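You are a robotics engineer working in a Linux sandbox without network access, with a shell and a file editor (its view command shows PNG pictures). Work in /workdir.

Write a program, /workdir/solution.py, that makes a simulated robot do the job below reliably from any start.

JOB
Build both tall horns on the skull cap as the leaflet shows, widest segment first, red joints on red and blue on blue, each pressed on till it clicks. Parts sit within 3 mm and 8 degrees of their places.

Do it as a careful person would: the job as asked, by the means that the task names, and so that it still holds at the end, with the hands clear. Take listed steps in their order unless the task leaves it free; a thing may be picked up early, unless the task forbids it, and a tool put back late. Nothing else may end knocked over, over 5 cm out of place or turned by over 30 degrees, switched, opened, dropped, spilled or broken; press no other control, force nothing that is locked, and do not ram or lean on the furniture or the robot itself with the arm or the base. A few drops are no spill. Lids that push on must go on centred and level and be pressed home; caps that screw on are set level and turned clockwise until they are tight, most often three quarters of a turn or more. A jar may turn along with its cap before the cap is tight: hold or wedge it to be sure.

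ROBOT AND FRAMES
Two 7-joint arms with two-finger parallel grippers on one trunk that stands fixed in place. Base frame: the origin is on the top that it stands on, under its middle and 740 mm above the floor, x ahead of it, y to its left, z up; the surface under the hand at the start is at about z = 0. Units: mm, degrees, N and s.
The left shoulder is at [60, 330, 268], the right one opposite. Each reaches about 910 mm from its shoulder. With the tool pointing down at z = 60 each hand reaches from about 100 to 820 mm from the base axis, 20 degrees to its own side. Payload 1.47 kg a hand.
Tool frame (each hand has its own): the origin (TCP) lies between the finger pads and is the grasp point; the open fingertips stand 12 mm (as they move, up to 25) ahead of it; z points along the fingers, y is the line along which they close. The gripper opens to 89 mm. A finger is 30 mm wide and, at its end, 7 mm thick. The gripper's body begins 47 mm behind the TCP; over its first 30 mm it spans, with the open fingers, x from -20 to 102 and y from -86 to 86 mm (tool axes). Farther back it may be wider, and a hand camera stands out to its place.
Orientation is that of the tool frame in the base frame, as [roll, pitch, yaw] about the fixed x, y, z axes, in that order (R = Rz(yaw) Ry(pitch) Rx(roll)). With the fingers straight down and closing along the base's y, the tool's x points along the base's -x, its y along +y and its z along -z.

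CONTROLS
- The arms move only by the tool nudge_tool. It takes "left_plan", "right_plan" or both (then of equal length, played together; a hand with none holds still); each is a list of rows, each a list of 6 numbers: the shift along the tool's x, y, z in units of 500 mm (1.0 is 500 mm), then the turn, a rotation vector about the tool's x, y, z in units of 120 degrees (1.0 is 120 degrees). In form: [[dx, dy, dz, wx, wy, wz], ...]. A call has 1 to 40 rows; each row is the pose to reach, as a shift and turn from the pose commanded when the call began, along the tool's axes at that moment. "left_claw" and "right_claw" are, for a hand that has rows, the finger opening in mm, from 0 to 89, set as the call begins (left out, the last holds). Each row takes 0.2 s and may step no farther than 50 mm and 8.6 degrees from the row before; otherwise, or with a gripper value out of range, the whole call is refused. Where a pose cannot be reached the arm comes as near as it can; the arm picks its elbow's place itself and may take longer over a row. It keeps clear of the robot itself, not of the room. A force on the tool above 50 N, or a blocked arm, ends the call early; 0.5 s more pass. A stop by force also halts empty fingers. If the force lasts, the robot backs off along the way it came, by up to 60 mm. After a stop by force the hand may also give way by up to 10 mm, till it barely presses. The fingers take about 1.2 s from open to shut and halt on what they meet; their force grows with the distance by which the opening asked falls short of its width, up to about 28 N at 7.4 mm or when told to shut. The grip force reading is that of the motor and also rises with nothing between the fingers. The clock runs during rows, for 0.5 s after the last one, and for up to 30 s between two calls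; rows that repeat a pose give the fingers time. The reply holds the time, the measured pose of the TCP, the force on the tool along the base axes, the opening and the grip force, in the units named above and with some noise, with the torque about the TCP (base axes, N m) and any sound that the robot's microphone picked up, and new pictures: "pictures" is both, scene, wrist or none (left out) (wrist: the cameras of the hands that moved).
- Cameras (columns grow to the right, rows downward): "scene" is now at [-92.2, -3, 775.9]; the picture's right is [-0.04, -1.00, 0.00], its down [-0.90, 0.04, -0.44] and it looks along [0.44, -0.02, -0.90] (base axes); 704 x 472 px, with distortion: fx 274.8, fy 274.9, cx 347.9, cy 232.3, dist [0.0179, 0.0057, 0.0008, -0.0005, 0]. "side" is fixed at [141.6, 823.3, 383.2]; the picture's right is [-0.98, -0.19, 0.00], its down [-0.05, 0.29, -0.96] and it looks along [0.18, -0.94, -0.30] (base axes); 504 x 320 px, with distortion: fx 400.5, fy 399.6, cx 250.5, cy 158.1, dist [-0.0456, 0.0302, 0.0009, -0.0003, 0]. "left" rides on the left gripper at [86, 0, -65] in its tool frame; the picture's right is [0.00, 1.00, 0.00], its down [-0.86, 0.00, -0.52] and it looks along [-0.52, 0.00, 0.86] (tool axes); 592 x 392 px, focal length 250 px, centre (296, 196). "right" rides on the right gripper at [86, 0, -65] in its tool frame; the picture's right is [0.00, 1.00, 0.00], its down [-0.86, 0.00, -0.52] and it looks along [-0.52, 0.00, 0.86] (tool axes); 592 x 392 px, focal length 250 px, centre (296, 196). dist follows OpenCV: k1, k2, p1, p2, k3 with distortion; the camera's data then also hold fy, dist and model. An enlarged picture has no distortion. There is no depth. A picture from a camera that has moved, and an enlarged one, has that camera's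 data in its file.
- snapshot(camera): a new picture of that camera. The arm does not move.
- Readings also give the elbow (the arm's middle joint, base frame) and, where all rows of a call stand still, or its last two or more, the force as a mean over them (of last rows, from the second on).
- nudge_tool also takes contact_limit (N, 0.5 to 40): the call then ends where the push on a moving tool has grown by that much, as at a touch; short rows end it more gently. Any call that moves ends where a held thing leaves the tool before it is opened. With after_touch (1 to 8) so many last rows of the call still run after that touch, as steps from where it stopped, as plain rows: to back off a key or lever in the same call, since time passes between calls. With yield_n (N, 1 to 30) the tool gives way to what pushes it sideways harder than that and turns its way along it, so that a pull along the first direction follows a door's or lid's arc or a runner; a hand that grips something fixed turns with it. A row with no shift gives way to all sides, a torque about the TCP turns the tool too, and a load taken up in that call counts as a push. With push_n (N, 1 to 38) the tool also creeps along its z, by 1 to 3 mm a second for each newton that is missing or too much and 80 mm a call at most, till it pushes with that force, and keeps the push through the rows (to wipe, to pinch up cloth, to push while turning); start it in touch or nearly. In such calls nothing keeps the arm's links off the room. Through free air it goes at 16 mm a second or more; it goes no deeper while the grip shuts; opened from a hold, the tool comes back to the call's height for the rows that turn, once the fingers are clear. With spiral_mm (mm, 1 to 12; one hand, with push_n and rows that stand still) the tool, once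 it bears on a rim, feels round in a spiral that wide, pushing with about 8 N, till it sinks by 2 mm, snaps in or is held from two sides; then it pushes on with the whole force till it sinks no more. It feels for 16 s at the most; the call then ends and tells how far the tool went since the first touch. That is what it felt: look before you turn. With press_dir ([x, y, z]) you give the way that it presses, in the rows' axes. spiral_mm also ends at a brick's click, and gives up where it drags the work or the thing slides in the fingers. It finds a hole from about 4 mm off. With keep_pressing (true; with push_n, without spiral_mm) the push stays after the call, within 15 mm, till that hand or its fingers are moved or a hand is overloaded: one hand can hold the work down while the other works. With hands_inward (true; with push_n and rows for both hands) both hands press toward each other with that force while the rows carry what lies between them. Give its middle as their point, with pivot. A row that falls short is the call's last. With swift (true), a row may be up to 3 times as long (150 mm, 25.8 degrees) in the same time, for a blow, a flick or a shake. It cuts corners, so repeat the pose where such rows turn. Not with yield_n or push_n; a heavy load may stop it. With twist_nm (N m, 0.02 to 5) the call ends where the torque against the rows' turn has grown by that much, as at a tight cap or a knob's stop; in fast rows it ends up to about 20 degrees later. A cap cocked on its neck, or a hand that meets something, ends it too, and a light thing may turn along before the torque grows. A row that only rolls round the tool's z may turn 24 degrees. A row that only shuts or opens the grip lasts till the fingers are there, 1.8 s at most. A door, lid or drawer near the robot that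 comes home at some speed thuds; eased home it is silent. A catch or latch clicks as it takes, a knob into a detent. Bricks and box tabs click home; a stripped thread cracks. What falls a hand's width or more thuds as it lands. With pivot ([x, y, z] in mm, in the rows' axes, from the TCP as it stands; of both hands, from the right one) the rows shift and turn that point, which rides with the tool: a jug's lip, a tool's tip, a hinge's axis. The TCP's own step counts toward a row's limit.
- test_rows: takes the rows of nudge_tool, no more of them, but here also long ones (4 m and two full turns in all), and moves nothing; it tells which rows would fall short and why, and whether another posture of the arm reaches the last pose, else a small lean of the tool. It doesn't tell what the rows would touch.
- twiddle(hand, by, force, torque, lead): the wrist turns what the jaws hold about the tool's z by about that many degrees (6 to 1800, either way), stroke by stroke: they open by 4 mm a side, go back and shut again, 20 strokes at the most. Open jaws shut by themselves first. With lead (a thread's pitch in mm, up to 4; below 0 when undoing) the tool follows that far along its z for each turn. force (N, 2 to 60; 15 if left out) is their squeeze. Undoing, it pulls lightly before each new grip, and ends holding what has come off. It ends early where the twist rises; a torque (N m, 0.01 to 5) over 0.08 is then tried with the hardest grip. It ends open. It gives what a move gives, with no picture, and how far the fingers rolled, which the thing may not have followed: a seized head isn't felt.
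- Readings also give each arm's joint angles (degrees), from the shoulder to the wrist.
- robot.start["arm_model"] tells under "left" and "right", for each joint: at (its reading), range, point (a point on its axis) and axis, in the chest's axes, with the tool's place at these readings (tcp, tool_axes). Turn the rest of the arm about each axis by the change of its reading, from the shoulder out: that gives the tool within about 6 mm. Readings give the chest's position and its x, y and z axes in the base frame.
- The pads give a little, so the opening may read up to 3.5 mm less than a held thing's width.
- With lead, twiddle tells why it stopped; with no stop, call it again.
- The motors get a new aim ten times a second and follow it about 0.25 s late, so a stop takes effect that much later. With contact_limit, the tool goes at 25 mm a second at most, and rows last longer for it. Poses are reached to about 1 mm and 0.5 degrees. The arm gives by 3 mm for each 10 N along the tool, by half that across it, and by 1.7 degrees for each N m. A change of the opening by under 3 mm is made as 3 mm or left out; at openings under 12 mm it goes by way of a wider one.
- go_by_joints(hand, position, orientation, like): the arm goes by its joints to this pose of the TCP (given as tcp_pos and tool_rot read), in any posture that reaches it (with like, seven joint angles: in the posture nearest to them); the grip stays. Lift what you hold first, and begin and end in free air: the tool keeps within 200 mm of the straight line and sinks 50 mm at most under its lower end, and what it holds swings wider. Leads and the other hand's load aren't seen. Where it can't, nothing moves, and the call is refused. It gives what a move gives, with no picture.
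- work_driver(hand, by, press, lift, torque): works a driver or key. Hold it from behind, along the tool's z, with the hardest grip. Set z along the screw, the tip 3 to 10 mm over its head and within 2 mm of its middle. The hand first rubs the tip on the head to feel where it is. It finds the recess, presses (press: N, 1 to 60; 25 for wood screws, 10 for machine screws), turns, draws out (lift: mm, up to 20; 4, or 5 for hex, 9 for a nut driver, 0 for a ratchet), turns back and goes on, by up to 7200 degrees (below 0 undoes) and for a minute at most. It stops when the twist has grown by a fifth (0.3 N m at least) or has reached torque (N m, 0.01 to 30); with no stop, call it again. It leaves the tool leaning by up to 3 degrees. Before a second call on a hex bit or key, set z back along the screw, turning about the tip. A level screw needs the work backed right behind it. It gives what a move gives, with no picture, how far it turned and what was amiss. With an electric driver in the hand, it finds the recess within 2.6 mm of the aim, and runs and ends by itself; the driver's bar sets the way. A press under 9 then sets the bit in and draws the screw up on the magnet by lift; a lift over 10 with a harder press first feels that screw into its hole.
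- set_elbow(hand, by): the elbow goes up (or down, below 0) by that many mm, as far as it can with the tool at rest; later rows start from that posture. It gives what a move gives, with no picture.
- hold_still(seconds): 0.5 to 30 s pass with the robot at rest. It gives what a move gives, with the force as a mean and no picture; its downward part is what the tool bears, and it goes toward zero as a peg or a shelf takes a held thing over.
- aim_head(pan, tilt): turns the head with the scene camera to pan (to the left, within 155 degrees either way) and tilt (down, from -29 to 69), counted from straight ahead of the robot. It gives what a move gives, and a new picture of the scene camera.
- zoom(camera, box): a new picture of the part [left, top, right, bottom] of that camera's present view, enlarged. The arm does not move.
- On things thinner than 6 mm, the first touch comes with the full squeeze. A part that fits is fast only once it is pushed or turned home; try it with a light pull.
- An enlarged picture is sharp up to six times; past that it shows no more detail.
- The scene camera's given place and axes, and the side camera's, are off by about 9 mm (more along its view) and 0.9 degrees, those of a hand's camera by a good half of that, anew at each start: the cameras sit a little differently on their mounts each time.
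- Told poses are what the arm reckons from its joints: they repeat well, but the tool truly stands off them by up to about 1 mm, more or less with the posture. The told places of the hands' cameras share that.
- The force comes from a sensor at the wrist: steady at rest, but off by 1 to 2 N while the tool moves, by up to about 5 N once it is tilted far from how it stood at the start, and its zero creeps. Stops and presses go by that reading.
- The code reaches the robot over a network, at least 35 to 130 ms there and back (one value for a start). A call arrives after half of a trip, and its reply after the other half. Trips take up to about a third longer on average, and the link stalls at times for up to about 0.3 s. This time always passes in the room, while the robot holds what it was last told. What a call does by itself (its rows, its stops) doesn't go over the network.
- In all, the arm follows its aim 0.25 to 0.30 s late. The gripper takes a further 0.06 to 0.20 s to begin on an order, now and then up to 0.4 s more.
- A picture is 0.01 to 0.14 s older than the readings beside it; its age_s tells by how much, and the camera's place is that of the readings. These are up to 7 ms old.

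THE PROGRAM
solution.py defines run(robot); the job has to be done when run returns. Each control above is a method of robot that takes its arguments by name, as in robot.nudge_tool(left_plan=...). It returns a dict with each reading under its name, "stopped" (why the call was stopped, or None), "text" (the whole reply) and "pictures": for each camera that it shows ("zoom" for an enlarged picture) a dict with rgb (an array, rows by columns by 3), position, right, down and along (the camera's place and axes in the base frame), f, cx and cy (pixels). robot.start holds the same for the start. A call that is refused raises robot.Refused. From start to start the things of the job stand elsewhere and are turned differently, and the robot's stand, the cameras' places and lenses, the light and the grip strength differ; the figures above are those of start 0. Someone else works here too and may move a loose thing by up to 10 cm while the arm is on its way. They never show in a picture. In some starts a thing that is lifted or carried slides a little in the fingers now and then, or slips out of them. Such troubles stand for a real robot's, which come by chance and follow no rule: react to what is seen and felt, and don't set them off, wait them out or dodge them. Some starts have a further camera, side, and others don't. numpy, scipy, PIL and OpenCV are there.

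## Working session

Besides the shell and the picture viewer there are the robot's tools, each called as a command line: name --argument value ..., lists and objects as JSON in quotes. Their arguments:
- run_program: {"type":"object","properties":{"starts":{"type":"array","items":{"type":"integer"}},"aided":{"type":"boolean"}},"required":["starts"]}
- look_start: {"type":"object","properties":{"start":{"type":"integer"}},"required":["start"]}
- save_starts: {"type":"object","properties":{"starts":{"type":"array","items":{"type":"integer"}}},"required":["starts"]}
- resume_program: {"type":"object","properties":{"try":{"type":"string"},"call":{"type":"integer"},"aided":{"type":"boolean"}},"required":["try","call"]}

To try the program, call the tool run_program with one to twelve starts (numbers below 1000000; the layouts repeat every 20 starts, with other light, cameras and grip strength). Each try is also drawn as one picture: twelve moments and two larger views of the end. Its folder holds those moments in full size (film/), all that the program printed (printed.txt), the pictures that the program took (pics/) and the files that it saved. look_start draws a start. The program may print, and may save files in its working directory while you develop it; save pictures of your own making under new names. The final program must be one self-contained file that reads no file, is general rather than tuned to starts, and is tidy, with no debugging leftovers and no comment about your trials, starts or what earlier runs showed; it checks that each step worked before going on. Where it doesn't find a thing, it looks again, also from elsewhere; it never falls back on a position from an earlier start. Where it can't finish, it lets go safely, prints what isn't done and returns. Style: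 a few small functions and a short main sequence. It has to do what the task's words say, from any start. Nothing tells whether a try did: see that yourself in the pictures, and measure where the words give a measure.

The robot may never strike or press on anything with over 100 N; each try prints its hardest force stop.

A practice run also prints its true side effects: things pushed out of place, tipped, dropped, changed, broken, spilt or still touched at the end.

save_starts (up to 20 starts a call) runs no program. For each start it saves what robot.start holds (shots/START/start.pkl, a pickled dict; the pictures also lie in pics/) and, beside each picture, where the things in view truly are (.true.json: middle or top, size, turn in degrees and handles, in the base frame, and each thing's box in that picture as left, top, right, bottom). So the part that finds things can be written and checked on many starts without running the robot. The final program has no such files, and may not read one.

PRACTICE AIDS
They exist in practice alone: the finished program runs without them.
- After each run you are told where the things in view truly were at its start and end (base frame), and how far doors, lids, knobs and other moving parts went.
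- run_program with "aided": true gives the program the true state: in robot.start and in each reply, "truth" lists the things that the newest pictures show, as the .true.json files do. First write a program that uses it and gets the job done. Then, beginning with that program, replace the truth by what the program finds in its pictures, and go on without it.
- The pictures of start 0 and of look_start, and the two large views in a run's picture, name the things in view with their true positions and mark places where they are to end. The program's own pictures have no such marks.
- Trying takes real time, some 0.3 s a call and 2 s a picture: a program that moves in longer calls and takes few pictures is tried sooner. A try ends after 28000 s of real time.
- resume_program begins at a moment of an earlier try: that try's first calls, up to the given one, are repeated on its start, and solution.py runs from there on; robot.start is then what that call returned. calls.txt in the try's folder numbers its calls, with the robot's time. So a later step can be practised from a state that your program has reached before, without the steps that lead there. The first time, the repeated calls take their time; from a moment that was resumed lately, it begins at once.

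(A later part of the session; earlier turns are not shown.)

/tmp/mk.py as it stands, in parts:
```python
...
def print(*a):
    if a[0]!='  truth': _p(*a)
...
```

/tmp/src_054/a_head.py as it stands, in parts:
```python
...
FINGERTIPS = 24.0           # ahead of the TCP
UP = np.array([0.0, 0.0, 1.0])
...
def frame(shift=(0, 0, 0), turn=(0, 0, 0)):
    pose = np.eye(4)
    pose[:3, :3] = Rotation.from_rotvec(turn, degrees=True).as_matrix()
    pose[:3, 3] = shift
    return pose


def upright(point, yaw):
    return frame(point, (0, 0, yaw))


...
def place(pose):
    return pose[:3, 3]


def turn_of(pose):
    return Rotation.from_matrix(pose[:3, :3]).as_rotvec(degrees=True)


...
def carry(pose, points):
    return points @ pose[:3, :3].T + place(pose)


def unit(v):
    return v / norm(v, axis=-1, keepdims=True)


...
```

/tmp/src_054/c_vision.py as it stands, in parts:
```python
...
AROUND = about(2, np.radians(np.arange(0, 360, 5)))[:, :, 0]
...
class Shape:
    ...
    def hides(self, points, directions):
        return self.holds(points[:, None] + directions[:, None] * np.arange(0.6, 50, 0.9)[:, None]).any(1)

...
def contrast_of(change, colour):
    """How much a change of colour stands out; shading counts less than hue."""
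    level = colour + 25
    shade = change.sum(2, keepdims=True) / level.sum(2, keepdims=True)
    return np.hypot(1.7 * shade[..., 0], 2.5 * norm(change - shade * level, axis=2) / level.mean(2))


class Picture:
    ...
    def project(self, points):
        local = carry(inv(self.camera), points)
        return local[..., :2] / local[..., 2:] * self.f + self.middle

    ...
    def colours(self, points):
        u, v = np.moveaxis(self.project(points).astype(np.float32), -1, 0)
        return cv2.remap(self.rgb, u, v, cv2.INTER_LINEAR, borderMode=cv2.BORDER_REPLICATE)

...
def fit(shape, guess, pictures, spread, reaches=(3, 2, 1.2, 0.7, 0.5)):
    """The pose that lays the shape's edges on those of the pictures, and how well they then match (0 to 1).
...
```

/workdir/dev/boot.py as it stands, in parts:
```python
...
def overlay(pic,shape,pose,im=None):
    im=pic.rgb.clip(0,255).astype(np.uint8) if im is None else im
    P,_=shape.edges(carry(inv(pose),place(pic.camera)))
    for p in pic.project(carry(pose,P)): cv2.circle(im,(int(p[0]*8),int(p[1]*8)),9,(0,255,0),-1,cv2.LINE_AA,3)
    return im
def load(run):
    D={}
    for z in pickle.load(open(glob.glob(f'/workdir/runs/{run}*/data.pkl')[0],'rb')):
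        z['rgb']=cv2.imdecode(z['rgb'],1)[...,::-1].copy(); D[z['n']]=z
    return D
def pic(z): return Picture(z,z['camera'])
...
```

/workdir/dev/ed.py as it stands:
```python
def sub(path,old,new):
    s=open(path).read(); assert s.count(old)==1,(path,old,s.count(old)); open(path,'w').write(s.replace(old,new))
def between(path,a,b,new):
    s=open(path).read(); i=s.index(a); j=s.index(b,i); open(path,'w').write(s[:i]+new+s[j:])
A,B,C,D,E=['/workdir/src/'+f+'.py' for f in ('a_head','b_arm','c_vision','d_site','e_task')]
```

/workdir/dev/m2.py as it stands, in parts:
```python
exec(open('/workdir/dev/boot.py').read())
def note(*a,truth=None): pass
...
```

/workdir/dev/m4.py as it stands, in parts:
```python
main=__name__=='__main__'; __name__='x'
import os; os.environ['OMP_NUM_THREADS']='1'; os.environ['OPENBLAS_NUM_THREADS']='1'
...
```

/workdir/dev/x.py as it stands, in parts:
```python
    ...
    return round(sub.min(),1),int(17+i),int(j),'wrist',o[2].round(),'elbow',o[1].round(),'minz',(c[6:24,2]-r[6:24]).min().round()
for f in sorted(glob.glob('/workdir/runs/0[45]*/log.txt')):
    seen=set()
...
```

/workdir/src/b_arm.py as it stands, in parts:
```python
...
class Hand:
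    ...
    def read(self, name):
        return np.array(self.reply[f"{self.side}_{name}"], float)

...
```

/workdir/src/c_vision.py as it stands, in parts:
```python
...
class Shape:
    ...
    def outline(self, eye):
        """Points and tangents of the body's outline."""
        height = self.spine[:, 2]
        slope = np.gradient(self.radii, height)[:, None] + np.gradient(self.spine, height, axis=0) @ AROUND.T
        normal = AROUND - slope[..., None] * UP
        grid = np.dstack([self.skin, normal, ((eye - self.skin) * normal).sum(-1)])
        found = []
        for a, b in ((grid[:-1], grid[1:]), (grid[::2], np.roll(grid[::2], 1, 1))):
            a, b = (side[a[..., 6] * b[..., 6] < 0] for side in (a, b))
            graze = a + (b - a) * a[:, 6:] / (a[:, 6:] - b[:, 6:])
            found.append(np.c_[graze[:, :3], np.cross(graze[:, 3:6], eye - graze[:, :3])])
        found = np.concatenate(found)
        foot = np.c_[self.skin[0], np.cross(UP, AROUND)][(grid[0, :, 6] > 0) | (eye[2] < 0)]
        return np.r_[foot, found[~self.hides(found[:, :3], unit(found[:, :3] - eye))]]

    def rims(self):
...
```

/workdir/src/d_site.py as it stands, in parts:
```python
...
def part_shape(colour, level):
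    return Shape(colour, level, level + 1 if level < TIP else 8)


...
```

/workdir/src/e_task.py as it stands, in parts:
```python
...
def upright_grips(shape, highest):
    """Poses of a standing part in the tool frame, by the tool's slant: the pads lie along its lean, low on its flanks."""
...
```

resume_program --try "060_start201" --call 602

```text
start 201: the program ran to its end; ended at 982 s after 28 calls; force stops 0; side effects: none; picture: runs/065_start201/film.png
truly, at the start (base frame, mm): red-jointed horn segment middle [365.0, 230.0, 27.0], turned -81.0 degrees; red-jointed horn segment middle [274.0, 281.0, 27.0], turned -62.0 degrees; red-jointed horn segment middle [194.0, 164.0, 27.0], turned -71.0 degrees; red-jointed horn segment middle [363.0, 319.0, 26.0], turned -109.0 degrees; red-jointed horn segment middle [195.0, 254.0, 26.0], turned -104.0 degrees; red-jointed horn segment middle [361.0, 144.0, 26.0], turned -64.0 degrees; red-jointed horn tip middle [283.0, 183.0, 36.0], turned -125.0 degrees; blue-jointed horn segment middle [275.0, -300.0, 27.0], turned -68.0 degrees; blue-jointed horn segment middle [361.0, -161.0, 27.0], turned -69.0 degrees; blue-jointed horn segment middle [361.0, -339.0, 27.0], turned -92.0 degrees; blue-jointed horn segment middle [278.0, -210.0, 26.0], turned -104.0 degrees; blue-jointed horn segment middle [366.0, -255.0, 26.0], turned -106.0 degrees; blue-jointed horn segment middle [193.0, -274.0, 26.0], turned -107.0 degrees; blue-jointed horn tip middle [200.0, -181.0, 36.0], turned -94.0 degrees; tall horn leaflet middle [544.0, -72.0, 133.0], turned -86.0 degrees; skull cap middle [260.0, -10.0, 37.0], turned -90.0 degrees
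truly, at the end (base frame, mm): red-jointed horn segment middle [260.0, 35.0, 73.0], turned -89.0 degrees; red-jointed horn segment middle [260.0, 39.0, 100.0], turned -88.0 degrees; red-jointed horn segment middle [263.0, 46.0, 127.0], turned -89.0 degrees; red-jointed horn segment middle [267.0, 57.0, 153.0], turned -89.0 degrees; red-jointed horn segment middle [273.0, 69.0, 180.0], turned -89.0 degrees; red-jointed horn segment middle [280.0, 80.0, 207.0], turned -89.0 degrees; red-jointed horn tip middle [290.0, 87.0, 244.0], turned -89.0 degrees; blue-jointed horn segment middle [261.0, -57.0, 73.0], turned -90.0 degrees; blue-jointed horn segment middle [261.0, -61.0, 100.0], turned -89.0 degrees; blue-jointed horn segment middle [264.0, -68.0, 127.0], turned -90.0 degrees; blue-jointed horn segment middle [269.0, -79.0, 153.0], turned -88.0 degrees; blue-jointed horn segment middle [275.0, -91.0, 180.0], turned -90.0 degrees; blue-jointed horn segment middle [282.0, -102.0, 207.0], turned -89.0 degrees; blue-jointed horn tip middle [302.0, -109.0, 244.0], turned -92.0 degrees; skull cap middle [260.0, -11.0, 37.0], turned -89.0 degrees; tall horn leaflet middle [544.0, -72.0, 133.0], turned -86.0 degrees
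stroke 26 [ 4.8  1.8 -0.2] F [-3.1  7.3 29.5] False
stroke 3 [ 4.8  3.2 -4.3] F [-1.8  6.2 27.6] False
stroke 3 [ 5.2  3.6 -4.6] F [-1.6  6.7 31.5] False
left [ 2.3  5.9  7.4] [ -3.8  -4.7 -21.5] 0.48753183100404246
tool z [-0.2  0.1 -1. ]
[ 0.2 -0.3 -5. ] F [ 1.2 -0.5  2.4] False 0.0
[ 1.4  0.2 -6.1] F [ 2.8 -0.8  4.7] False 0.0
[ 1.5 -0.5 -6.6] F [ 4.3 -0.7  6.8] False 0.0
[ 1.1 -0.4 -6.6] F [ 6.2 -1.7  9.7] False 0.0
[ 0.9 -0.  -6.7] F [ 7.7 -2.8 12.6] False 0.0
[ 0.6 -0.4 -7.3] F [ 9.  -3.1 16.1] False 0.0
[ 1.2 -0.9 -7.9] F [ 9.3 -3.2 18.3] False 0.0
[ 0.9 -0.2 -8.1] F [11.7 -3.9 21. ] False 0.0
sits [-0.1  0.   0.1] [ 3.2  0.5  3.7] 0.203145400334994
calls 28 clock 982.0
```

```bash
cd /workdir; cat > /tmp/slid.py <<'EOF'
import re,glob,collections,numpy as np
R=[]
for d in sorted(glob.glob('runs/060*')+glob.glob('runs/054*')):
    cur=None;k=0;prev=None
    try: L=open(d+'/notes.txt').read().split('\n')
    except: continue
    for l in L:
        m=re.search(r'PART (\d) (-?1)',l)
        if m: cur=(int(m[1]),int(m[2]))
        if 'between the fingers' in l: k=0
        m=re.search(r'\[(\d+)\]\s+in hand \[(.*?)\] \[(.*?)\] (\S+)',l)
        if m:
            v=(np.array(m[2].split(),float),np.array(m[3].split(),float),float(m[4]))
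            if prev is None: prev=v
            else:
                k+=1; R.append((v[2]/prev[2],d[5:],m[1],cur,k,prev[2],v)); prev=None
R.sort(key=lambda r:-r[0])
print(len(R))
for r in R:
    if r[0]>1.13: print('%.2f'%r[0],*r[1:6],*r[6])
EOF
python /tmp/slid.py
```

```text
799
3.56 054_start107 130 (0, -1) 3 0.18 [-0.9  0.8 -6.2] [1.4 1.  0.5] 0.64
2.85 060_start200 415 (4, -1) 2 0.2 [ 0.9 -1.3 -3. ] [-9.1 -1.6 -1. ] 0.57
2.78 060_start204 836 (6, 1) 1 0.18 [ 1.7 -1.2  3.1] [ 1.  -6.6  2.9] 0.5
2.63 060_start204 770 (6, 1) 4 0.19 [1.3 2.1 3.7] [-4.6 -4.3  2.4] 0.5
2.45 060_start201 616 (6, 1) 4 0.2 [-0.4 -0.7  6.3] [-16.3   0.6   0.6] 0.49
2.43 060_start201 674 (6, 1) 1 0.21 [ 2.3  1.1 -1.1] [-0.7 -4.9  1.8] 0.51
2.38 054_start112 687 (6, 1) 1 0.21 [ 1.5 -0.1  0.6] [-2.4 -4.4  1.7] 0.5
2.35 060_start204 594 (6, -1) 4 0.23 [-0.7  1.6  9.8] [-0.1 -7.  -1.9] 0.54
1.97 054_start107 326 (2, 1) 3 0.31 [ 0.4  0.1 -2.4] [ 0.2 -1.7 -1.2] 0.61
1.94 060_start217 268 (2, -1) 2 0.31 [ 1.1 -0.6 -1.9] [ 0.8 -0.3  1. ] 0.6
1.86 054_start112 238 (1, 1) 2 0.29 [ 0.3  0.2 -1.8] [ 0.5 -0.9 -2.4] 0.54
1.84 060_start200 572 (6, -1) 2 0.31 [ 0.5 -0.8 -1.3] [ 0.3 -1.8 -0.4] 0.57
1.78 060_start215 353 (3, -1) 2 0.32 [ 0.6 -0.1 -1.7] [ 0.4 -3.4  1.5] 0.57
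1.58 060_start217 380 (3, 1) 2 0.36 [ 0.7  0.7 -1.6] [-0.2 -3.7 -3.7] 0.57
1.58 060_start204 789 (6, 1) 5 0.31 [-1.7 -3.5  5.2] [ 2.   0.4 -1.2] 0.49
1.53 060_start216 384 (3, 1) 2 0.34 [ 0.9  0.7 -1.8] [-0.5 -4.4 -3.7] 0.52
1.51 054_start109 626 (6, -1) 3 0.35 [ 1.2 -2.  -0.6] [ 1.4 -1.4 -0.7] 0.53
1.44 060_start214 586 (5, 1) 3 0.39 [-1.1 -0.6 -3.5] [ 0.4 -0.7  0.8] 0.56
1.43 054_start107 636 (6, 1) 1 0.37 [0.3 0.1 0.8] [-2.5  0.1  0.4] 0.53
1.42 060_start215 518 (5, -1) 3 0.4 [ 0.2 -0.2 -0.7] [ 1.7 -1.6  0.2] 0.57
1.37 054_start107 665 (6, 1) 2 0.38 [0.4 0.3 0.1] [-0.2 -2.1  1. ] 0.52
1.36 060_start215 277 (2, -1) 2 0.39 [ 0.7 -0.4  0.4] [-0.2 -0.9  1.6] 0.53
1.34 060_start204 654 (6, -1) 1 0.38 [0.  0.3 1.9] [2.  0.8 0.1] 0.51
1.34 060_start204 973 (6, 1) 1 0.47 [-0.  -0.1 -1. ] [ 1.   0.6 -0.6] 0.63
1.34 060_start219 587 (6, 1) 3 0.47 [ 1.2  2.  -0.6] [-0.7  0.1  0.3] 0.63
1.32 060_start218 356 (3, -1) 1 0.5 [ 0.9  0.  -0.5] [-0.2  0.8 -0.8] 0.66
1.31 060_start218 611 (6, -1) 1 0.45 [ 1.  -0.6 -0.4] [-1.1  0.7  0.5] 0.59
1.28 054_start112 615 (6, -1) 3 0.43 [ 1.1 -1.9 -0.7] [ 0.8  0.1 -0.3] 0.55
1.27 060_start200 219 (1, 1) 4 0.4 [0.5 0.3 0.3] [ 0.6 -1.1 -0.1] 0.51
1.27 060_start219 359 (3, 1) 3 0.48 [0.6 0.4 0.4] [ 0.6 -0.2  0.3] 0.61
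1.27 054_start110 132 (0, 1) 1 0.52 [ 1.4 -1.2 -0.6] [-0.1 -0.1 -0.3] 0.66
1.26 054_start111 136 (0, 1) 2 0.42 [ 0.4  0.3 -0.2] [ 0.4 -0.7 -1.4] 0.53
1.26 060_start204 542 (5, 1) 1 0.46 [-0.5 -0.3 -1.1] [-0.3 -0.5 -1.1] 0.58
1.26 060_start203 611 (6, 1) 1 0.54 [-0.6 -1.8 -0.3] [ 0.9 -0.3 -0.3] 0.68
1.26 054_start110 456 (4, 1) 3 0.47 [-0.2 -0.2 -0.4] [ 0.6 -1.8  0.1] 0.59
1.26 060_start201 703 (6, 1) 2 0.47 [1.  1.7 0.3] [-1.  -0.   0.2] 0.59
1.26 060_start215 636 (6, 1) 3 0.47 [ 1.1  2.3 -0.9] [-0.6  0.2  0.1] 0.59
1.25 054_start108 250 (2, -1) 2 0.48 [ 0.4 -0.5  0.1] [ 0.  -0.6  2.1] 0.6
1.25 060_start204 368 (3, 1) 2 0.44 [ 0.   0.4 -0.5] [ 0.3 -0.6 -1.6] 0.55
1.24 060_start201 207 (1, 1) 2 0.46 [ 0.3  0.3 -0.2] [ 0.3 -0.6 -1.5] 0.57
1.24 060_start214 243 (1, 1) 2 0.42 [ 0.3 -0.2 -1.4] [-1.8 -1.5  0.4] 0.52
1.23 054_start110 453 (4, 1) 2 0.47 [ 0.4  0.1 -1. ] [ 0.3 -1.6  0.5] 0.58
1.23 054_start112 455 (4, -1) 2 0.47 [ 0.8 -0.1  0.3] [ 0.4 -1.   0.5] 0.58
1.22 060_start204 584 (6, -1) 3 0.45 [ 1.4 -2.5 -1. ] [ 0.8  0.3 -0.3] 0.55
1.22 060_start218 277 (2, -1) 1 0.54 [ 0.9 -0.3 -0.3] [-0.2  0.6 -1.1] 0.66
1.22 054_start2 94 (0, -1) 1 0.5 [ 0.1  0.  -0.4] [-0.1  0.1 -0.2] 0.61
1.22 054_start108 93 (0, -1) 1 0.51 [ 0.5  0.2 -0.5] [-0.1  0.2 -0.2] 0.62
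1.21 060_start204 217 (1, 1) 3 0.42 [0.6 0.4 0.4] [ 0.5 -0.3  0.6] 0.51
1.21 060_start216 206 (1, 1) 1 0.47 [0.3 1.  0.6] [ 0.3  0.  -0.3] 0.57
1.21 054_start111 614 (6, -1) 1 0.53 [ 0.8 -0.8 -1.1] [-0.6 -0.3  0.3] 0.64
1.21 060_start215 588 (6, -1) 1 0.53 [ 0.6 -1.  -1.2] [-0.6 -0.3  0.8] 0.64
1.20 060_start215 398 (3, 1) 2 0.49 [0.6 0.5 0.2] [ 0.1 -0.7 -1.9] 0.59
1.20 054_start108 564 (6, -1) 2 0.5 [ 0.7 -0.9 -1.1] [-0.4 -0.6  0.3] 0.6
1.20 060_start200 258 (2, -1) 3 0.5 [ 0.3 -0.2 -0.1] [-0.  -0.7  1.5] 0.6
1.20 054_start110 600 (6, 1) 1 0.56 [-0.6 -1.  -0.3] [ 1.  -0.  -0.7] 0.67
1.20 054_start112 344 (3, -1) 1 0.51 [ 0.2 -0.2 -0.4] [0.1 0.3 0.1] 0.61
1.20 054_start109 681 (6, 1) 2 0.46 [ 1.1  1.8 -0.3] [-1.   0.3  0.1] 0.55
1.20 054_start113 207 (1, 1) 2 0.46 [ 0.2  0.5 -0.1] [ 0.4 -0.5 -2.5] 0.55
1.20 060_start215 242 (1, 1) 3 0.46 [0.5 0.4 0.3] [ 0.5 -0.3 -0.3] 0.55
1.19 054_start110 381 (3, 1) 2 0.47 [ 0.2  0.4 -0.2] [ 0.  -0.6 -1.9] 0.56
1.19 054_start2 613 (6, 1) 1 0.53 [-0.4 -1.   0.1] [ 1.2 -0.1 -0.4] 0.63
1.19 060_start214 615 (6, -1) 1 0.54 [ 0.8 -0.7 -1.3] [-0.4 -0.9  0.5] 0.64
1.18 054_start109 93 (0, -1) 1 0.49 [-0.3  0.1 -0.6] [-0.3 -0.  -0.3] 0.58
1.18 060_start216 212 (1, 1) 3 0.45 [0.4 0.3 0.1] [ 0.4 -0.5 -0. ] 0.53
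1.18 060_start218 660 (6, 1) 3 0.45 [0.9 1.2 0.7] [-0.9  0.   0.1] 0.53
1.18 054_start109 549 (5, -1) 2 0.51 [-0.5  0.3 -0.5] [0.1 0.  1.1] 0.6
1.18 060_start203 618 (6, 1) 3 0.51 [1.1 1.6 0.1] [-1.1 -0.1  0.3] 0.6
1.18 060_start204 577 (6, -1) 1 0.51 [ 0.6 -0.7 -1.1] [-0.7 -0.2  0.2] 0.6
1.17 060_start217 96 (0, -1) 2 0.52 [ 0.3 -0.2 -0.2] [-0.4 -0.6  0. ] 0.61
1.17 054_start110 211 (1, 1) 2 0.47 [0.6 0.4 0. ] [ 0.4 -0.7 -0.7] 0.55
1.17 054_start111 287 (2, 1) 1 0.47 [-0.4 -0.7 -0.5] [-0.5  0.  -1.9] 0.55
1.17 054_start111 290 (2, 1) 2 0.47 [-0.1  0.7 -0.3] [ 0.5 -0.4 -2.8] 0.55
1.17 060_start215 239 (1, 1) 2 0.47 [0.6 0.5 0.2] [ 0.4 -0.5 -1.5] 0.55
1.17 054_start111 133 (0, 1) 1 0.48 [-0.2 -0.3 -0.6] [ 0.1 -0.2  0.2] 0.56
1.17 054_start113 361 (3, 1) 3 0.48 [0.4 0.3 0. ] [ 0.5 -0.6 -0. ] 0.56
1.17 060_start200 94 (0, -1) 1 0.48 [-0.3  0.1 -0.3] [-0.1 -0.5  0.2] 0.56
1.17 060_start200 97 (0, -1) 2 0.48 [ 0.1 -0.1 -0.2] [-0.3 -0.5  0.3] 0.56
1.16 060_start215 629 (6, 1) 1 0.55 [ 0.1 -0.5 -0.9] [ 0.8  0.1 -0.2] 0.64
1.16 060_start216 580 (6, -1) 1 0.55 [ 0.7 -0.7 -0.8] [-0.5 -0.8  0.1] 0.64
1.16 054_start108 479 (5, -1) 1 0.49 [-0.6  0.1 -1. ] [ 0.3 -0.5  0.8] 0.57
1.16 054_start109 295 (2, 1) 2 0.49 [ 0.1  0.5 -0.2] [ 0.4 -0.5 -2. ] 0.57
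1.16 054_start110 384 (3, 1) 3 0.5 [0.4 0.4 0. ] [ 0.3 -0.6 -1.2] 0.58
1.16 060_start204 252 (2, -1) 2 0.5 [ 0.4 -0.4  0.1] [-0.1 -0.5  1.4] 0.58
1.16 054_start107 320 (2, 1) 1 0.57 [ 0.4 -0.  -0.5] [0.  0.1 0.4] 0.66
1.16 054_start108 482 (5, -1) 2 0.51 [-0.5  0.5 -0.8] [ 0.4 -0.5  0.7] 0.59
1.16 054_start113 358 (3, 1) 2 0.51 [ 0.3  0.4 -0.1] [ 0.2 -0.6 -1.2] 0.59
1.16 054_start113 552 (6, -1) 2 0.51 [ 0.7 -0.4  0.4] [-1.1 -2.7  0.3] 0.59
1.16 054_start113 597 (6, 1) 3 0.51 [ 1.   1.7 -0.2] [-0.7  0.   0.1] 0.59
1.16 054_start2 301 (2, 1) 2 0.51 [0.2 0.7 0.1] [ 0.4 -0.2 -2.8] 0.59
1.16 060_start200 412 (4, -1) 1 0.51 [ 0.3 -0.1 -0.1] [ 1.  -0.4  0.1] 0.59
1.16 060_start201 557 (6, -1) 2 0.51 [ 0.6 -0.3  0.4] [-0.3 -1.  -0.5] 0.59
1.16 060_start214 656 (6, 1) 1 0.58 [-0.4 -0.6 -0.4] [ 0.7  0.2 -0.4] 0.67
1.15 060_start216 624 (6, 1) 2 0.52 [ 1.   1.8 -0.3] [-0.9  0.3  0.1] 0.6
1.15 060_start218 573 (5, 1) 1 0.52 [-0.5  0.3 -1. ] [-0.5 -0.5 -1.5] 0.6
1.15 060_start219 356 (3, 1) 2 0.52 [0.6 0.4 0.3] [ 0.3 -0.4 -0.3] 0.6
1.15 060_start216 209 (1, 1) 2 0.46 [0.5 0.4 0.1] [ 0.4 -0.6 -0.9] 0.53
1.15 060_start216 302 (2, 1) 2 0.53 [ 0.4  0.2 -0.4] [0.3 0.3 1.1] 0.61
1.15 054_start108 567 (6, -1) 3 0.47 [ 1.7 -2.4 -1.1] [ 1.2  0.2 -0.4] 0.54
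1.15 054_start107 163 (0, 1) 2 0.48 [-0.2 -0.1 -0.3] [-0.3  0.8 -0.5] 0.55
1.15 054_start107 243 (1, 1) 2 0.48 [ 0.1  0.2 -0.2] [ 0.3 -0.5 -1.3] 0.55
1.15 060_start214 470 (4, -1) 3 0.48 [0.4 0.  0.1] [ 0.3 -0.8  0.3] 0.55
1.14 054_start2 212 (1, 1) 3 0.49 [0.1 0.5 0.1] [ 0.6 -0.1 -1.6] 0.56
1.14 054_start2 620 (6, 1) 3 0.49 [0.8 1.3 0.6] [-0.9  0.2  0.2] 0.56
1.14 054_start110 301 (2, 1) 1 0.56 [ 0.6 -0.  -0.5] [-0.1  0.1  0.6] 0.64
1.14 054_start112 608 (6, -1) 1 0.57 [ 0.5 -0.8 -1. ] [-0.6 -0.3  0.3] 0.65
1.14 060_start203 296 (2, 1) 1 0.57 [ 0.6 -0.1 -0.4] [-0.2  0.2  0.1] 0.65
1.14 060_start200 255 (2, -1) 2 0.5 [ 0.3 -0.4  0. ] [-0.2 -0.5  1.7] 0.57
1.14 060_start200 373 (3, 1) 2 0.5 [ 0.   0.5 -0.2] [ 0.5 -0.2 -1.5] 0.57
1.14 060_start204 255 (2, -1) 3 0.5 [ 0.2 -0.2 -0.1] [ 0.  -0.6  1.4] 0.57
1.14 060_start218 458 (4, -1) 1 0.58 [ 0.4  0.4 -0.3] [ 0.2  0.4 -0.1] 0.66
1.14 060_start214 580 (5, 1) 1 0.51 [-0.6 -0.  -1. ] [-0.5 -0.5 -0.7] 0.58
1.14 060_start200 616 (6, 1) 3 0.44 [1.  1.7 0.3] [-0.5  0.2  0.4] 0.5
1.13 054_start107 406 (3, 1) 2 0.52 [ 0.2  0.4 -0.1] [ 0.2 -0.5 -1.4] 0.59
1.13 054_start112 310 (2, 1) 2 0.52 [ 0.3  0.3 -0. ] [ 0.4 -0.5 -0.8] 0.59
1.13 054_start111 217 (1, 1) 2 0.45 [0.6 0.5 0.1] [ 0.4 -0.6 -2.5] 0.51
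1.13 060_start204 136 (0, 1) 2 0.45 [0.6 0.5 0.1] [ 0.6 -0.6 -0.9] 0.51
1.13 060_start217 213 (1, 1) 2 0.45 [ 0.4  0.3 -0.1] [ 0.3 -0.6 -1.3] 0.51
1.13 060_start204 1054 (6, 1) 2 0.53 [-0.2  0.5 -0.4] [ 0.5 -0.1 -1.4] 0.6
1.13 060_start217 216 (1, 1) 3 0.46 [0.3 0.2 0. ] [ 0.5 -0.4  0.4] 0.52
```

```bash
cd /workdir; cat > dev/inhand.py <<'EOF'
exec(open('/workdir/dev/boot.py').read())
import re
def vec(s): return np.array(s.replace(',',' ').split(),float)
def cases(run):
    folder=glob.glob(f'/workdir/runs/{run}')[0]; D=None; out=[]
    tool=None; grip=None; prev=None; k=0
    for l in open(folder+'/log.txt'):
        m=re.search(r'-> \S+ \[(.*?)\] \[(.*?)\] F',l)
        if m: tool=frame(vec(m[1]),Rotation.from_euler('xyz',vec(m[2]),degrees=True).as_rotvec(degrees=True))
        m=re.match(r'(\d+) zoom',l)
        if m: n=int(m[1])
        m=re.search(r'PART (\d) (-?1)',l)
        if m: cur=(int(m[1]),int(m[2]))
        m=re.search(r'# way \w+ (\(.*?\))',l)
        if m: way=eval(m[1])
        m=re.search(r'between the fingers \[(.*?)\] (\S+) \[(.*?)\]',l)
        if m:
            k=0; grip=None
            if vec(m[3])[0]<2 and len(way)==3:
                shape=part_shape(cur[1],cur[0]); planned=upright_grips(shape,17)[way]
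                grip=inv(tool)@upright(vec(m[1]),float(m[2])); grip[1, 3] -= carry(grip @ inv(planned), FINGERTIPS * UP)[1]
        m=re.search(r'in hand \[(.*?)\] \[(.*?)\] (\S+)',l)
        if m and grip is not None:
            v=(frame(vec(m[1]),vec(m[2])),float(m[3]))
            if prev is None: prev=v
            else:
                k+=1; out.append(dict(run=run,n=n,cur=cur,k=k,way=way,grip=grip,firm=prev,slid=v,tool=tool))
                grip=grip@(v if v[1]>1.2*prev[1] else prev)[0]; prev=None
    return out
if __name__=='__main__':
    keep=[]
    for d in sorted(glob.glob('/workdir/runs/060*')+glob.glob('/workdir/runs/054*')):
        run=d.split('/')[-1]; C=[c for c in cases(run) if c['k']<=3 and (c['cur'][0]==6 or c['slid'][1]>1.25*c['firm'][1])]
        Z={z['n']:z for z in pickle.load(open(d+'/data.pkl','rb'))}
        for c in C: c['z']=Z[c['n']]
        keep+=C
    pickle.dump(keep,open('/workdir/dev/inhand.pkl','wb')); print(len(keep))
EOF
python dev/inhand.py
cat > /tmp/v.py <<'EOF'
exec(open('/workdir/dev/boot.py').read())
K=pickle.load(open('/workdir/dev/inhand.pkl','rb'))
ims=[]
for run,n in (('060_start204',584),('060_start201',703),('060_start204',577),('054_start109',626)):
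    c=[c for c in K if c['run']==run and c['n']==n][0]; z=dict(c['z']); z['rgb']=cv2.imdecode(z['rgb'],1)[...,::-1].copy(); p=pic(z); s=part_shape(c['cur'][1],6)
    row=[]
    for f in ('firm','slid'):
        im=overlay(p,s,c['grip']@c[f][0]); u,v=p.project(carry(c['grip'],s.top/3)[None])[0].astype(int)
        im=np.pad(im,((200,200),(200,200),(0,0)))[v+200-130:v+200+130,u+200-130:u+200+130]; row.append(cv2.resize(im,None,fx=1.4,fy=1.4))
    ims.append(np.vstack(row))
cv2.imwrite('/tmp/v.png',np.hstack(ims)[...,::-1])
EOF
python /tmp/v.py
```

```text
146
```

View /tmp/v.png

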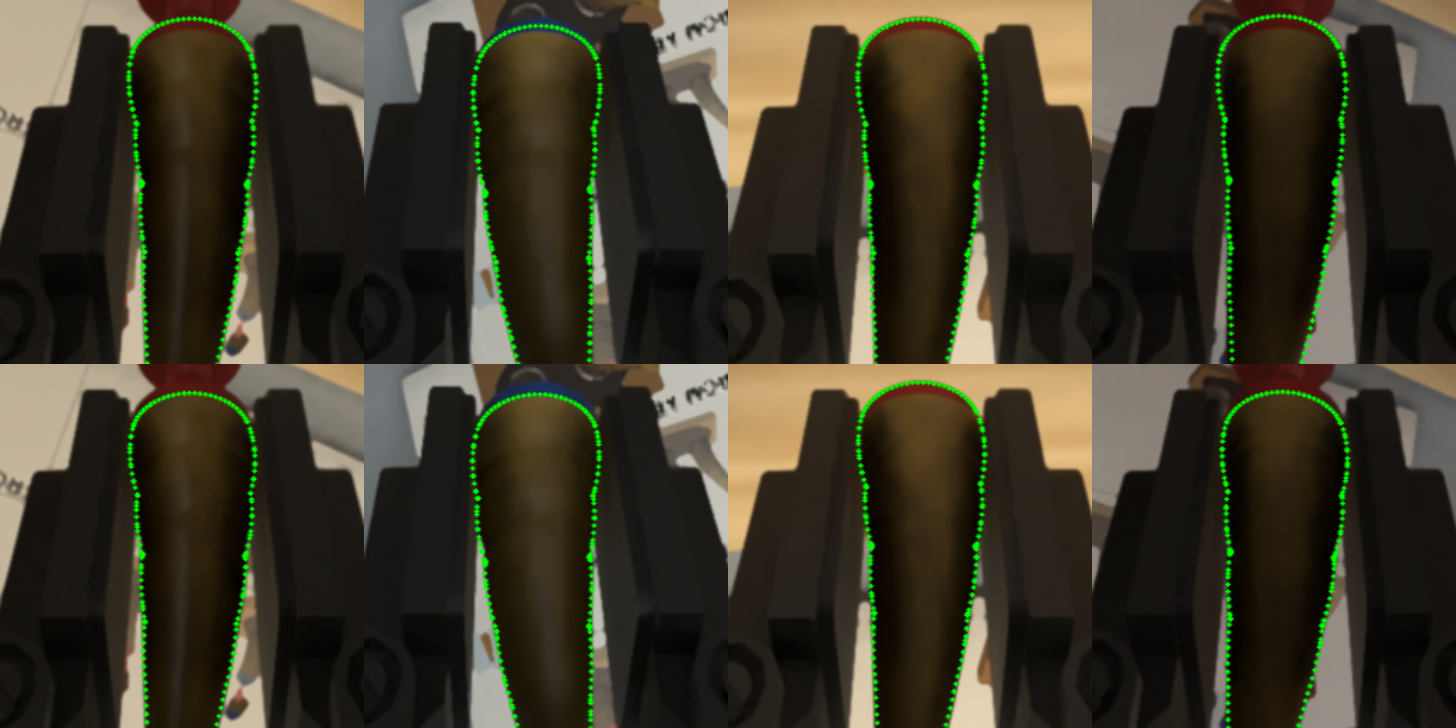

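```bash
cd /workdir; cat > /tmp/v.py <<'EOF'
exec(open('/workdir/dev/boot.py').read())
K=[c for c in pickle.load(open('/workdir/dev/inhand.pkl','rb')) if c['cur'][0]==6 and c['k']==1]
for c in K:
    z=dict(c['z']); z['rgb']=cv2.imdecode(z['rgb'],1)[...,::-1].copy(); p=pic(z); s=part_shape(c['cur'][1],6)
    g=c['grip']@c['firm'][0]; eye=carry(inv(g),place(p.camera)); a=np.argsort(-(AROUND@eye))[:9]
    hs=np.arange(-3,6,0.1)
    P=np.array([s.skin[0][a]+h*UP if h<0 else np.array([[np.interp(h,s.spine[:,2],s.skin[:,j,i]) for i in range(3)] for j in a]) for h in hs])
    prof=p.colours(carry(g,P)); con=contrast_of(prof[6:]-prof[:-6],prof[3:-3]).mean(1); h=hs[3:-3]
    pk=[i for i in range(1,len(con)-1) if con[i]>con[i-1] and con[i]>=con[i+1] and con[i]>0.08]
    print(c['run'],c['n'],c['cur'],c['way'],[(round(h[i],1),round(float(con[i]),2)) for i in pk], place(c['slid'][0]))
EOF
python /tmp/v.py | sed 's/np.float64//g'
```

```text
054_start107 595 (6, -1) (0, 0, -1) [((-0.3), 0.37), ((0.8), 0.14), ((1.2), 0.14)] [ 0.1  0.2 -0.1]
054_start107 636 (6, 1) (28, 45, -1) [((3.7), 0.19), ((4.4), 0.15), ((4.8), 0.15)] [0.3 0.1 0.8]
054_start107 662 (6, 1) (0, 0, -1) [((-0.3), 0.49), ((1.0), 0.16), ((1.2), 0.16), ((1.4), 0.15), ((1.7), 0.16)] [ 0.2 -0.3 -0.1]
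054_start108 560 (6, -1) (0, 0, 1) [((-0.1), 1.3), ((2.1), 0.85)] [ 1.  -0.5 -0.9]
054_start108 602 (6, 1) (0, 0, 1) [((0.0), 1.33), ((2.2), 1.45)] [0.2 0.7 0.3]
054_start109 619 (6, -1) (0, 0, 1) [((-0.2), 1.2), ((2.0), 0.94)] [ 0.3 -0.2 -0.4]
054_start109 677 (6, 1) (0, 0, 1) [((-0.4), 1.14), ((1.9), 1.41)] [-0.2 -0.8 -0.5]
054_start110 559 (6, -1) (0, 0, 1) [((-0.3), 1.07), ((2.0), 0.93)] [ 0.5 -0.1 -0.8]
054_start110 600 (6, 1) (0, 0, 1) [((-0.5), 1.03), ((1.8), 1.23)] [-0.6 -1.  -0.3]
054_start111 614 (6, -1) (0, 0, 1) [((-0.1), 1.04), ((2.1), 1.03)] [ 0.8 -0.8 -1.1]
054_start111 654 (6, 1) (0, 0, -1) [((-1.8), 0.1), ((-0.3), 0.31), ((2.1), 0.14)] [ 0.2 -0.3 -0.3]
054_start112 608 (6, -1) (0, 0, 1) [((-0.1), 0.98), ((2.0), 0.92)] [ 0.5 -0.8 -1. ]
054_start113 548 (6, -1) (0, 0, -1) [((-0.3), 0.43), ((0.8), 0.15), ((1.0), 0.15), ((1.2), 0.14)] [0.1 0.1 0.5]
054_start113 590 (6, 1) (0, 0, 1) [((-0.4), 1.26), ((1.9), 1.25)] [-0.4 -0.9 -0.5]
054_start2 573 (6, -1) (0, 0, 1) [((-0.1), 1.27), ((2.1), 1.04)] [ 0.4 -0.3 -0.3]
054_start2 613 (6, 1) (0, 0, 1) [((-0.3), 1.31), ((2.0), 1.68)] [-0.4 -1.   0.1]
060_start200 568 (6, -1) (0, 0, 1) [((0.0), 1.41), ((2.2), 0.84)] [ 0.8 -0.8 -0.7]
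060_start200 609 (6, 1) (0, 0, 1) [((-0.3), 1.35), ((2.0), 1.36)] [-0.2 -0.6 -0.3]
060_start201 553 (6, -1) (0, 0, -1) [((-0.3), 0.56), ((0.8), 0.2)] [0.3 0.1 0.2]
060_start201 594 (6, 1) (0, 0, -1) [((-0.2), 0.36), ((0.9), 0.29)] [ 0.2 -0.7  0.1]
060_start201 699 (6, 1) (0, 0, 1) [((0.0), 1.41), ((2.1), 1.65)] [0.4 0.2 0.1]
060_start203 570 (6, -1) (0, 0, -1) [((-0.3), 0.56), ((0.8), 0.14)] [ 0.5 -0.   0.4]
060_start203 611 (6, 1) (0, 0, 1) [((0.1), 1.22)] [-0.6 -1.8 -0.3]
060_start204 577 (6, -1) (0, 0, 1) [((-0.2), 1.26), ((1.9), 0.84)] [ 0.6 -0.7 -1.1]
060_start204 683 (6, -1) (28, 45, 1) [((0.0), 0.89), ((2.2), 1.03)] [ 0.2 -2.4  0.7]
060_start204 708 (6, -1) (0, 0, -1) [((-0.3), 0.57), ((0.8), 0.13)] [ 0.3 -0.2  0.3]
060_start204 748 (6, 1) (0, 0, 1) [((-0.2), 1.33), ((1.9), 1.2)] [ 0.4  0.6 -0.6]
060_start204 861 (6, 1) (0, 0, -1) [((-0.3), 0.45), ((0.8), 0.13), ((1.2), 0.13), ((2.6), 0.15)] [ 0.3 -0.3 -0.5]
060_start204 898 (6, 1) (0, 0, 1) [((-0.1), 1.13), ((2.1), 1.4)] [ 0.4  0.5 -0.7]
060_start204 936 (6, 1) (0, 0, -1) [((-0.3), 0.46), ((0.8), 0.14), ((1.2), 0.14), ((1.6), 0.13), ((2.6), 0.18)] [ 0.2 -0.  -0.1]
060_start204 973 (6, 1) (0, 0, 1) [((-0.3), 0.96), ((1.8), 1.16)] [-0.  -0.1 -1. ]
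060_start204 1011 (6, 1) (0, 0, -1) [((-0.3), 0.31), ((0.8), 0.08), ((1.2), 0.08), ((1.4), 0.09), ((1.6), 0.09), ((2.8), 0.11)] [ 0.2 -0.6 -0.2]
060_start204 1051 (6, 1) (0, 0, -1) [((-0.3), 0.23)] [ 0.2 -1.  -0.5]
060_start204 1090 (6, 1) (0, 0, 1) [((-0.1), 1.17), ((2.0), 1.05)] [ 0.5  0.8 -0.7]
060_start204 1130 (6, 1) (0, 0, 1) [((-0.1), 1.1), ((1.9), 1.08)] [ 0.4  0.7 -0.5]
060_start214 615 (6, -1) (0, 0, 1) [((0.0), 1.37), ((2.1), 1.36)] [ 0.8 -0.7 -1.3]
060_start214 656 (6, 1) (0, 0, 1) [((-0.3), 1.06), ((1.9), 1.47)] [-0.4 -0.6 -0.4]
060_start215 588 (6, -1) (0, 0, 1) [((-0.1), 1.02), ((1.9), 0.92)] [ 0.6 -1.  -1.2]
060_start215 629 (6, 1) (0, 0, 1) [((-0.4), 0.96), ((1.8), 1.27)] [ 0.1 -0.5 -0.9]
060_start216 580 (6, -1) (0, 0, 1) [((0.0), 1.14), ((2.1), 0.88)] [ 0.7 -0.7 -0.8]
060_start216 620 (6, 1) (0, 0, 1) [((-0.3), 1.07), ((1.9), 1.22)] [-0.  -0.5 -0.4]
060_start217 602 (6, -1) (0, 0, 1) [((-0.2), 1.17), ((2.1), 0.83)] [-0.1 -0.3 -0.3]
060_start217 665 (6, 1) (0, 0, -1) [((-2.2), 0.1), ((-0.3), 0.47), ((1.0), 0.15), ((1.2), 0.15)] [ 0.   0.4 -0.3]
060_start218 611 (6, -1) (0, 0, 1) [((-0.1), 1.25), ((2.1), 0.9)] [ 1.  -0.6 -0.4]
060_start218 653 (6, 1) (0, 0, 1) [((0.0), 1.3), ((2.2), 1.45)] [0.1 0.5 0.2]
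060_start219 539 (6, -1) (0, 0, -1) [((-0.3), 0.44), ((0.8), 0.09), ((1.1), 0.09)] [ 0.1 -0.3  0.3]
060_start219 580 (6, 1) (0, 0, 1) [((-0.2), 0.98), ((2.0), 1.26)] [ 0.2  0.1 -0.7]
```

```bash
cd /workdir; python - <<'EOF'
exec(open('dev/ed.py').read())
sub(C,'''        foot = np.c_[self.skin[0], np.cross(UP, AROUND)][(grid[0, :, 6] > 0) | (eye[2] < 0)]
        return np.r_[foot, found[~self.hides(found[:, :3], unit(found[:, :3] - eye))]]
''','''        foot, band = (np.c_[self.skin[i], np.cross(UP, AROUND)] for i in (0, 5))      # the joint's colour ends at the band
        return np.r_[foot[(grid[0, :, 6] > 0) | (eye[2] < 0)], band[(grid[5, :, 6] > 0) & self.pointed],
                     found[~self.hides(found[:, :3], unit(found[:, :3] - eye))]]
''')
EOF
cat > /tmp/v.py <<'EOF'
exec(open('/workdir/dev/boot.py').read())
K=[c for c in pickle.load(open('/workdir/dev/inhand.pkl','rb')) if c['cur'][0]==6]
g=None
for c in K:
    z=dict(c['z']); z['rgb']=cv2.imdecode(z['rgb'],1)[...,::-1].copy(); p=pic(z); s=part_shape(c['cur'][1],6)
    if c['k']==1: g=g0=c['grip']
    firm = fit(s, g, [p], (1, 1, 0.2, 0.3, 0.3, 1))
    slid = fit(s, g, [p], (5,) * 6, (7, 5, 3, 2, 1.2, 0.7, 0.5))
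    r=slid[1]/firm[1]; old=c['slid'][1]/c['firm'][1]
    g=(slid if r>1.2 else firm)[0]
    if r>1.12 or old>1.2: print(c['run'],c['n'],c['k'],c['way'],'old %.2f new %.2f (%.2f)'%(old,r,firm[1]),place(inv(g0)@slid[0]),turn_of(inv(g0)@slid[0]))
EOF
python /tmp/v.py
```

```text
054_start107 636 1 (28, 45, -1) old 1.43 new 1.64 (0.33) [-0.5   0.08  1.15] [-2.5   0.54 -0.  ]
054_start107 665 2 (0, 0, -1) old 1.37 new 1.31 (0.38) [0.36 0.27 0.2 ] [-0.66 -1.79  1.37]
054_start108 560 1 (0, 0, 1) old 1.13 new 1.15 (0.54) [ 1.02 -0.6  -1.02] [-0.98 -1.08  0.42]
054_start108 564 2 (0, 0, 1) old 1.20 new 1.22 (0.50) [ 1.11 -0.84 -1.25] [-1.27 -0.99  0.15]
054_start109 623 2 (0, 0, 1) old 1.05 new 1.12 (0.53) [ 0.51 -0.57 -0.74] [-1.36 -0.78  0.29]
054_start109 626 3 (0, 0, 1) old 1.51 new 1.46 (0.38) [ 0.4  -0.28 -0.96] [ 0.06 -1.99  0.06]
054_start110 559 1 (0, 0, 1) old 1.12 new 1.14 (0.57) [ 0.57 -0.12 -0.95] [-1.35 -0.38  0.3 ]
054_start110 600 1 (0, 0, 1) old 1.20 new 1.17 (0.59) [-0.51 -0.86 -0.37] [ 1.5  -0.3  -0.75]
054_start111 614 1 (0, 0, 1) old 1.21 new 1.24 (0.52) [ 0.82 -0.91 -1.2 ] [-1.23 -0.63  0.26]
054_start112 608 1 (0, 0, 1) old 1.14 new 1.18 (0.55) [ 0.6  -0.95 -1.22] [-1.32 -0.65  0.3 ]
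054_start112 612 2 (0, 0, 1) old 1.12 new 1.19 (0.51) [ 0.6  -0.88 -1.03] [-1.55 -0.9   0.42]
054_start112 615 3 (0, 0, 1) old 1.28 new 1.08 (0.55) [ 0.4  -0.58 -0.9 ] [-0.98 -0.59  0.36]
054_start2 613 1 (0, 0, 1) old 1.19 new 1.15 (0.57) [-0.34 -0.93  0.05] [ 1.57 -0.39 -0.56]
060_start200 572 2 (0, 0, 1) old 1.84 new 1.75 (0.33) [ 0.95 -1.05 -1.33] [-0.38 -2.09 -0.29]
060_start201 557 2 (0, 0, -1) old 1.16 new 1.13 (0.48) [ 0.43 -0.08  0.45] [ 0.04 -0.94 -0.48]
060_start201 703 2 (0, 0, 1) old 1.26 new 1.01 (0.59) [0.27 0.06 0.13] [ 0.41 -0.35 -0.44]
060_start203 611 1 (0, 0, 1) old 1.26 new 1.13 (0.61) [-0.58 -1.73 -0.42] [ 1.34 -0.6  -0.38]
060_start204 577 1 (0, 0, 1) old 1.18 new 1.22 (0.49) [ 0.73 -0.89 -1.31] [-1.32 -0.56  0.23]
060_start204 584 3 (0, 0, 1) old 1.22 new 1.03 (0.54) [ 0.78 -1.02 -1.44] [-2.15 -1.05  0.24]
060_start204 748 1 (0, 0, 1) old 1.07 new 1.15 (0.53) [ 0.54  0.76 -0.77] [ 1.54 -0.71 -0.37]
060_start204 973 1 (0, 0, 1) old 1.34 new 1.31 (0.48) [-0.01  0.05 -1.13] [ 1.83  0.17 -0.66]
060_start204 1054 2 (0, 0, -1) old 1.13 new 1.13 (0.49) [ 0.36 -0.09 -0.36] [ 0.49  0.13 -1.77]
060_start204 1090 1 (0, 0, 1) old 1.11 new 1.12 (0.51) [ 0.55  0.99 -0.89] [ 1.48 -0.23 -0.27]
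060_start214 615 1 (0, 0, 1) old 1.19 new 1.19 (0.53) [ 0.89 -0.74 -1.43] [-0.94 -1.27  0.42]
060_start214 656 1 (0, 0, 1) old 1.16 new 1.14 (0.59) [-0.36 -0.44 -0.57] [ 1.46 -0.16 -0.56]
060_start215 588 1 (0, 0, 1) old 1.21 new 1.22 (0.51) [ 0.63 -1.04 -1.31] [-1.42 -0.77  0.66]
060_start215 629 1 (0, 0, 1) old 1.16 new 1.15 (0.55) [ 0.1  -0.35 -1.  ] [ 1.67 -0.27 -0.39]
060_start215 636 3 (0, 0, 1) old 1.26 new 1.09 (0.54) [-0.05 -0.66 -0.84] [ 1.33 -0.22 -0.65]
060_start216 580 1 (0, 0, 1) old 1.16 new 1.20 (0.53) [ 0.72 -0.85 -0.86] [-1.2  -1.17  0.17]
060_start218 611 1 (0, 0, 1) old 1.31 new 1.28 (0.47) [ 0.99 -0.72 -0.6 ] [-1.8   0.43  0.47]
060_start219 587 3 (0, 0, 1) old 1.34 new 1.07 (0.60) [ 0.1   0.05 -0.67] [ 1.1  -0.57  0.07]
```

```bash
cd /workdir; sed -n '/^834 /,/^841 /p' runs/060_start204/log.txt | cut -c1-420; grep -n "leant\|touch[e]d\|brush\|struck\|bump" runs/0[56]*/log.txt | cut -c1-60,200-520 | head -20
```

```text
834 nudge_tool {'left_plan': [0.0, 0.0, 0.0, 0.0, 0.0, 0.0, 5], 'left_claw': 0.0} -> 1367.0 [326.5, 272.7, 38.7] [179.9, 22.8, -69.5] F [0.2, -0.9, 0.1] M [0.14, 0.01, -0.03] w 19.2 q [-1, -2, 24, 155, -22, 45, -29] []
835 nudge_tool {'left_plan': [-31.0, 0.1, -73.7, 0.0, 0.0, 0.0, 6]} -> 1368.9 [326.4, 273.5, 118.9] [179.8, 22.8, -69.5] F [0.0, -0.3, -0.6] M [0.1, 0.02, -0.03] w 19.2 q [2, -17, 22, 152, -12, 60, -40] []
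836 zoom {'camera': 'left', 'box': [154, 159, 429, 342]}
   #   in hand [ 0.2 -0.   0. ] [-0.  -0.1  0.1] 0.18 
   #   in hand [ 1.7 -1.2  3.1] [ 1.  -6.6  2.9] 0.50 
837 go_by_joints {'hand': 'left', 'position': [333.1, 248.5, 95.7], 'like': [-16.8, 25.2, 55.4, 128.1, -36.3, 93.4, 168.0], 'orientation': [-169.4, -51.3, 100.1]} -> 1378.2 [332.9, 248.5, 95.5] [-169.4, -51.6, 100.0] F [-0.4, -0.9, 0.2] M [0.08, -0.01, -0.1] w 19.2 q [-13, 23, 51, 128, -35, 92, 167] ['the left wrist leant on something, up to 9 N', 'heard: pop']
838 nudge_tool {'left_plan': [0.2, 0.2, -0.1, 0.1, -0.3, -0.0, 4]} -> 1379.7 [332.9, 248.4, 95.5] [-169.3, -51.1, 99.9] F [-0.8, -0.6, 0.3] M [0.05, -0.07, -0.14] w 19.2 q [-13, 23, 51, 128, -35, 92, 166] []
839 nudge_tool {'left_plan': [-13.7, 2.3, 61.0, 0.0, 0.2, -0.2, 6]} -> 1381.5 [317.6, 285.0, 47.5] [-169.3, -51.1, 99.9] F [-0.3, -0.6, 0.2] M [0.05, -0.01, -0.08] w 19.2 q [-14, 25, 47, 136, -40, 84, 169] []
840 nudge_tool {'contact_limit': 3, 'left_plan': [-19.5, 2.9, 15.4, -0.0, 0.0, -0.0, 14]} -> 1383.4 [317.8, 285.2, 39.5] [-169.3, -51.1, 100.3] F [0.0, -0.5, 0.9] M [0.03, 0.0, -0.06] w 19.2 q [-15, 27, 47, 135, -41, 84, 170] ["stopped in row 6 (left hand): the force on the tool changed by as much as was asked; the commanded pose now lies on the row's line, as far along as the tool got"]
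   # set down [ 310.3  294.1   13.9] [  0.2  48. ] [ 0.  -0.5  0.9] 
841 nudge_tool {'left_plan': [0.0, 0.0, 0.0, 0.0, 0.0, 0.0, 5], 'left_claw': 36.53702714150624} -> 1385.5 [317.8, 285.2, 39.5] [-169.3, -51.1, 100.4] F [-0.4, -0.7, 0.5] M [0.05, -0.03, -0.1] w 36.0 q [-15, 27, 47, 135, -41, 84, 170] []
runs/060_start204/log.txt:1165:837 go_by_joints {'hand': 'le78.2 [332.9, 248.5, 95.5] [-169.4, -51.6, 100.0] F [-0.4, -0.9, 0.2] M [0.08, -0.01, -0.1] w 19.2 q [-13, 23, 51, 128, -35, 92, 167] ['the left wrist leant on something, up to 9 N', 'heard: pop']
```

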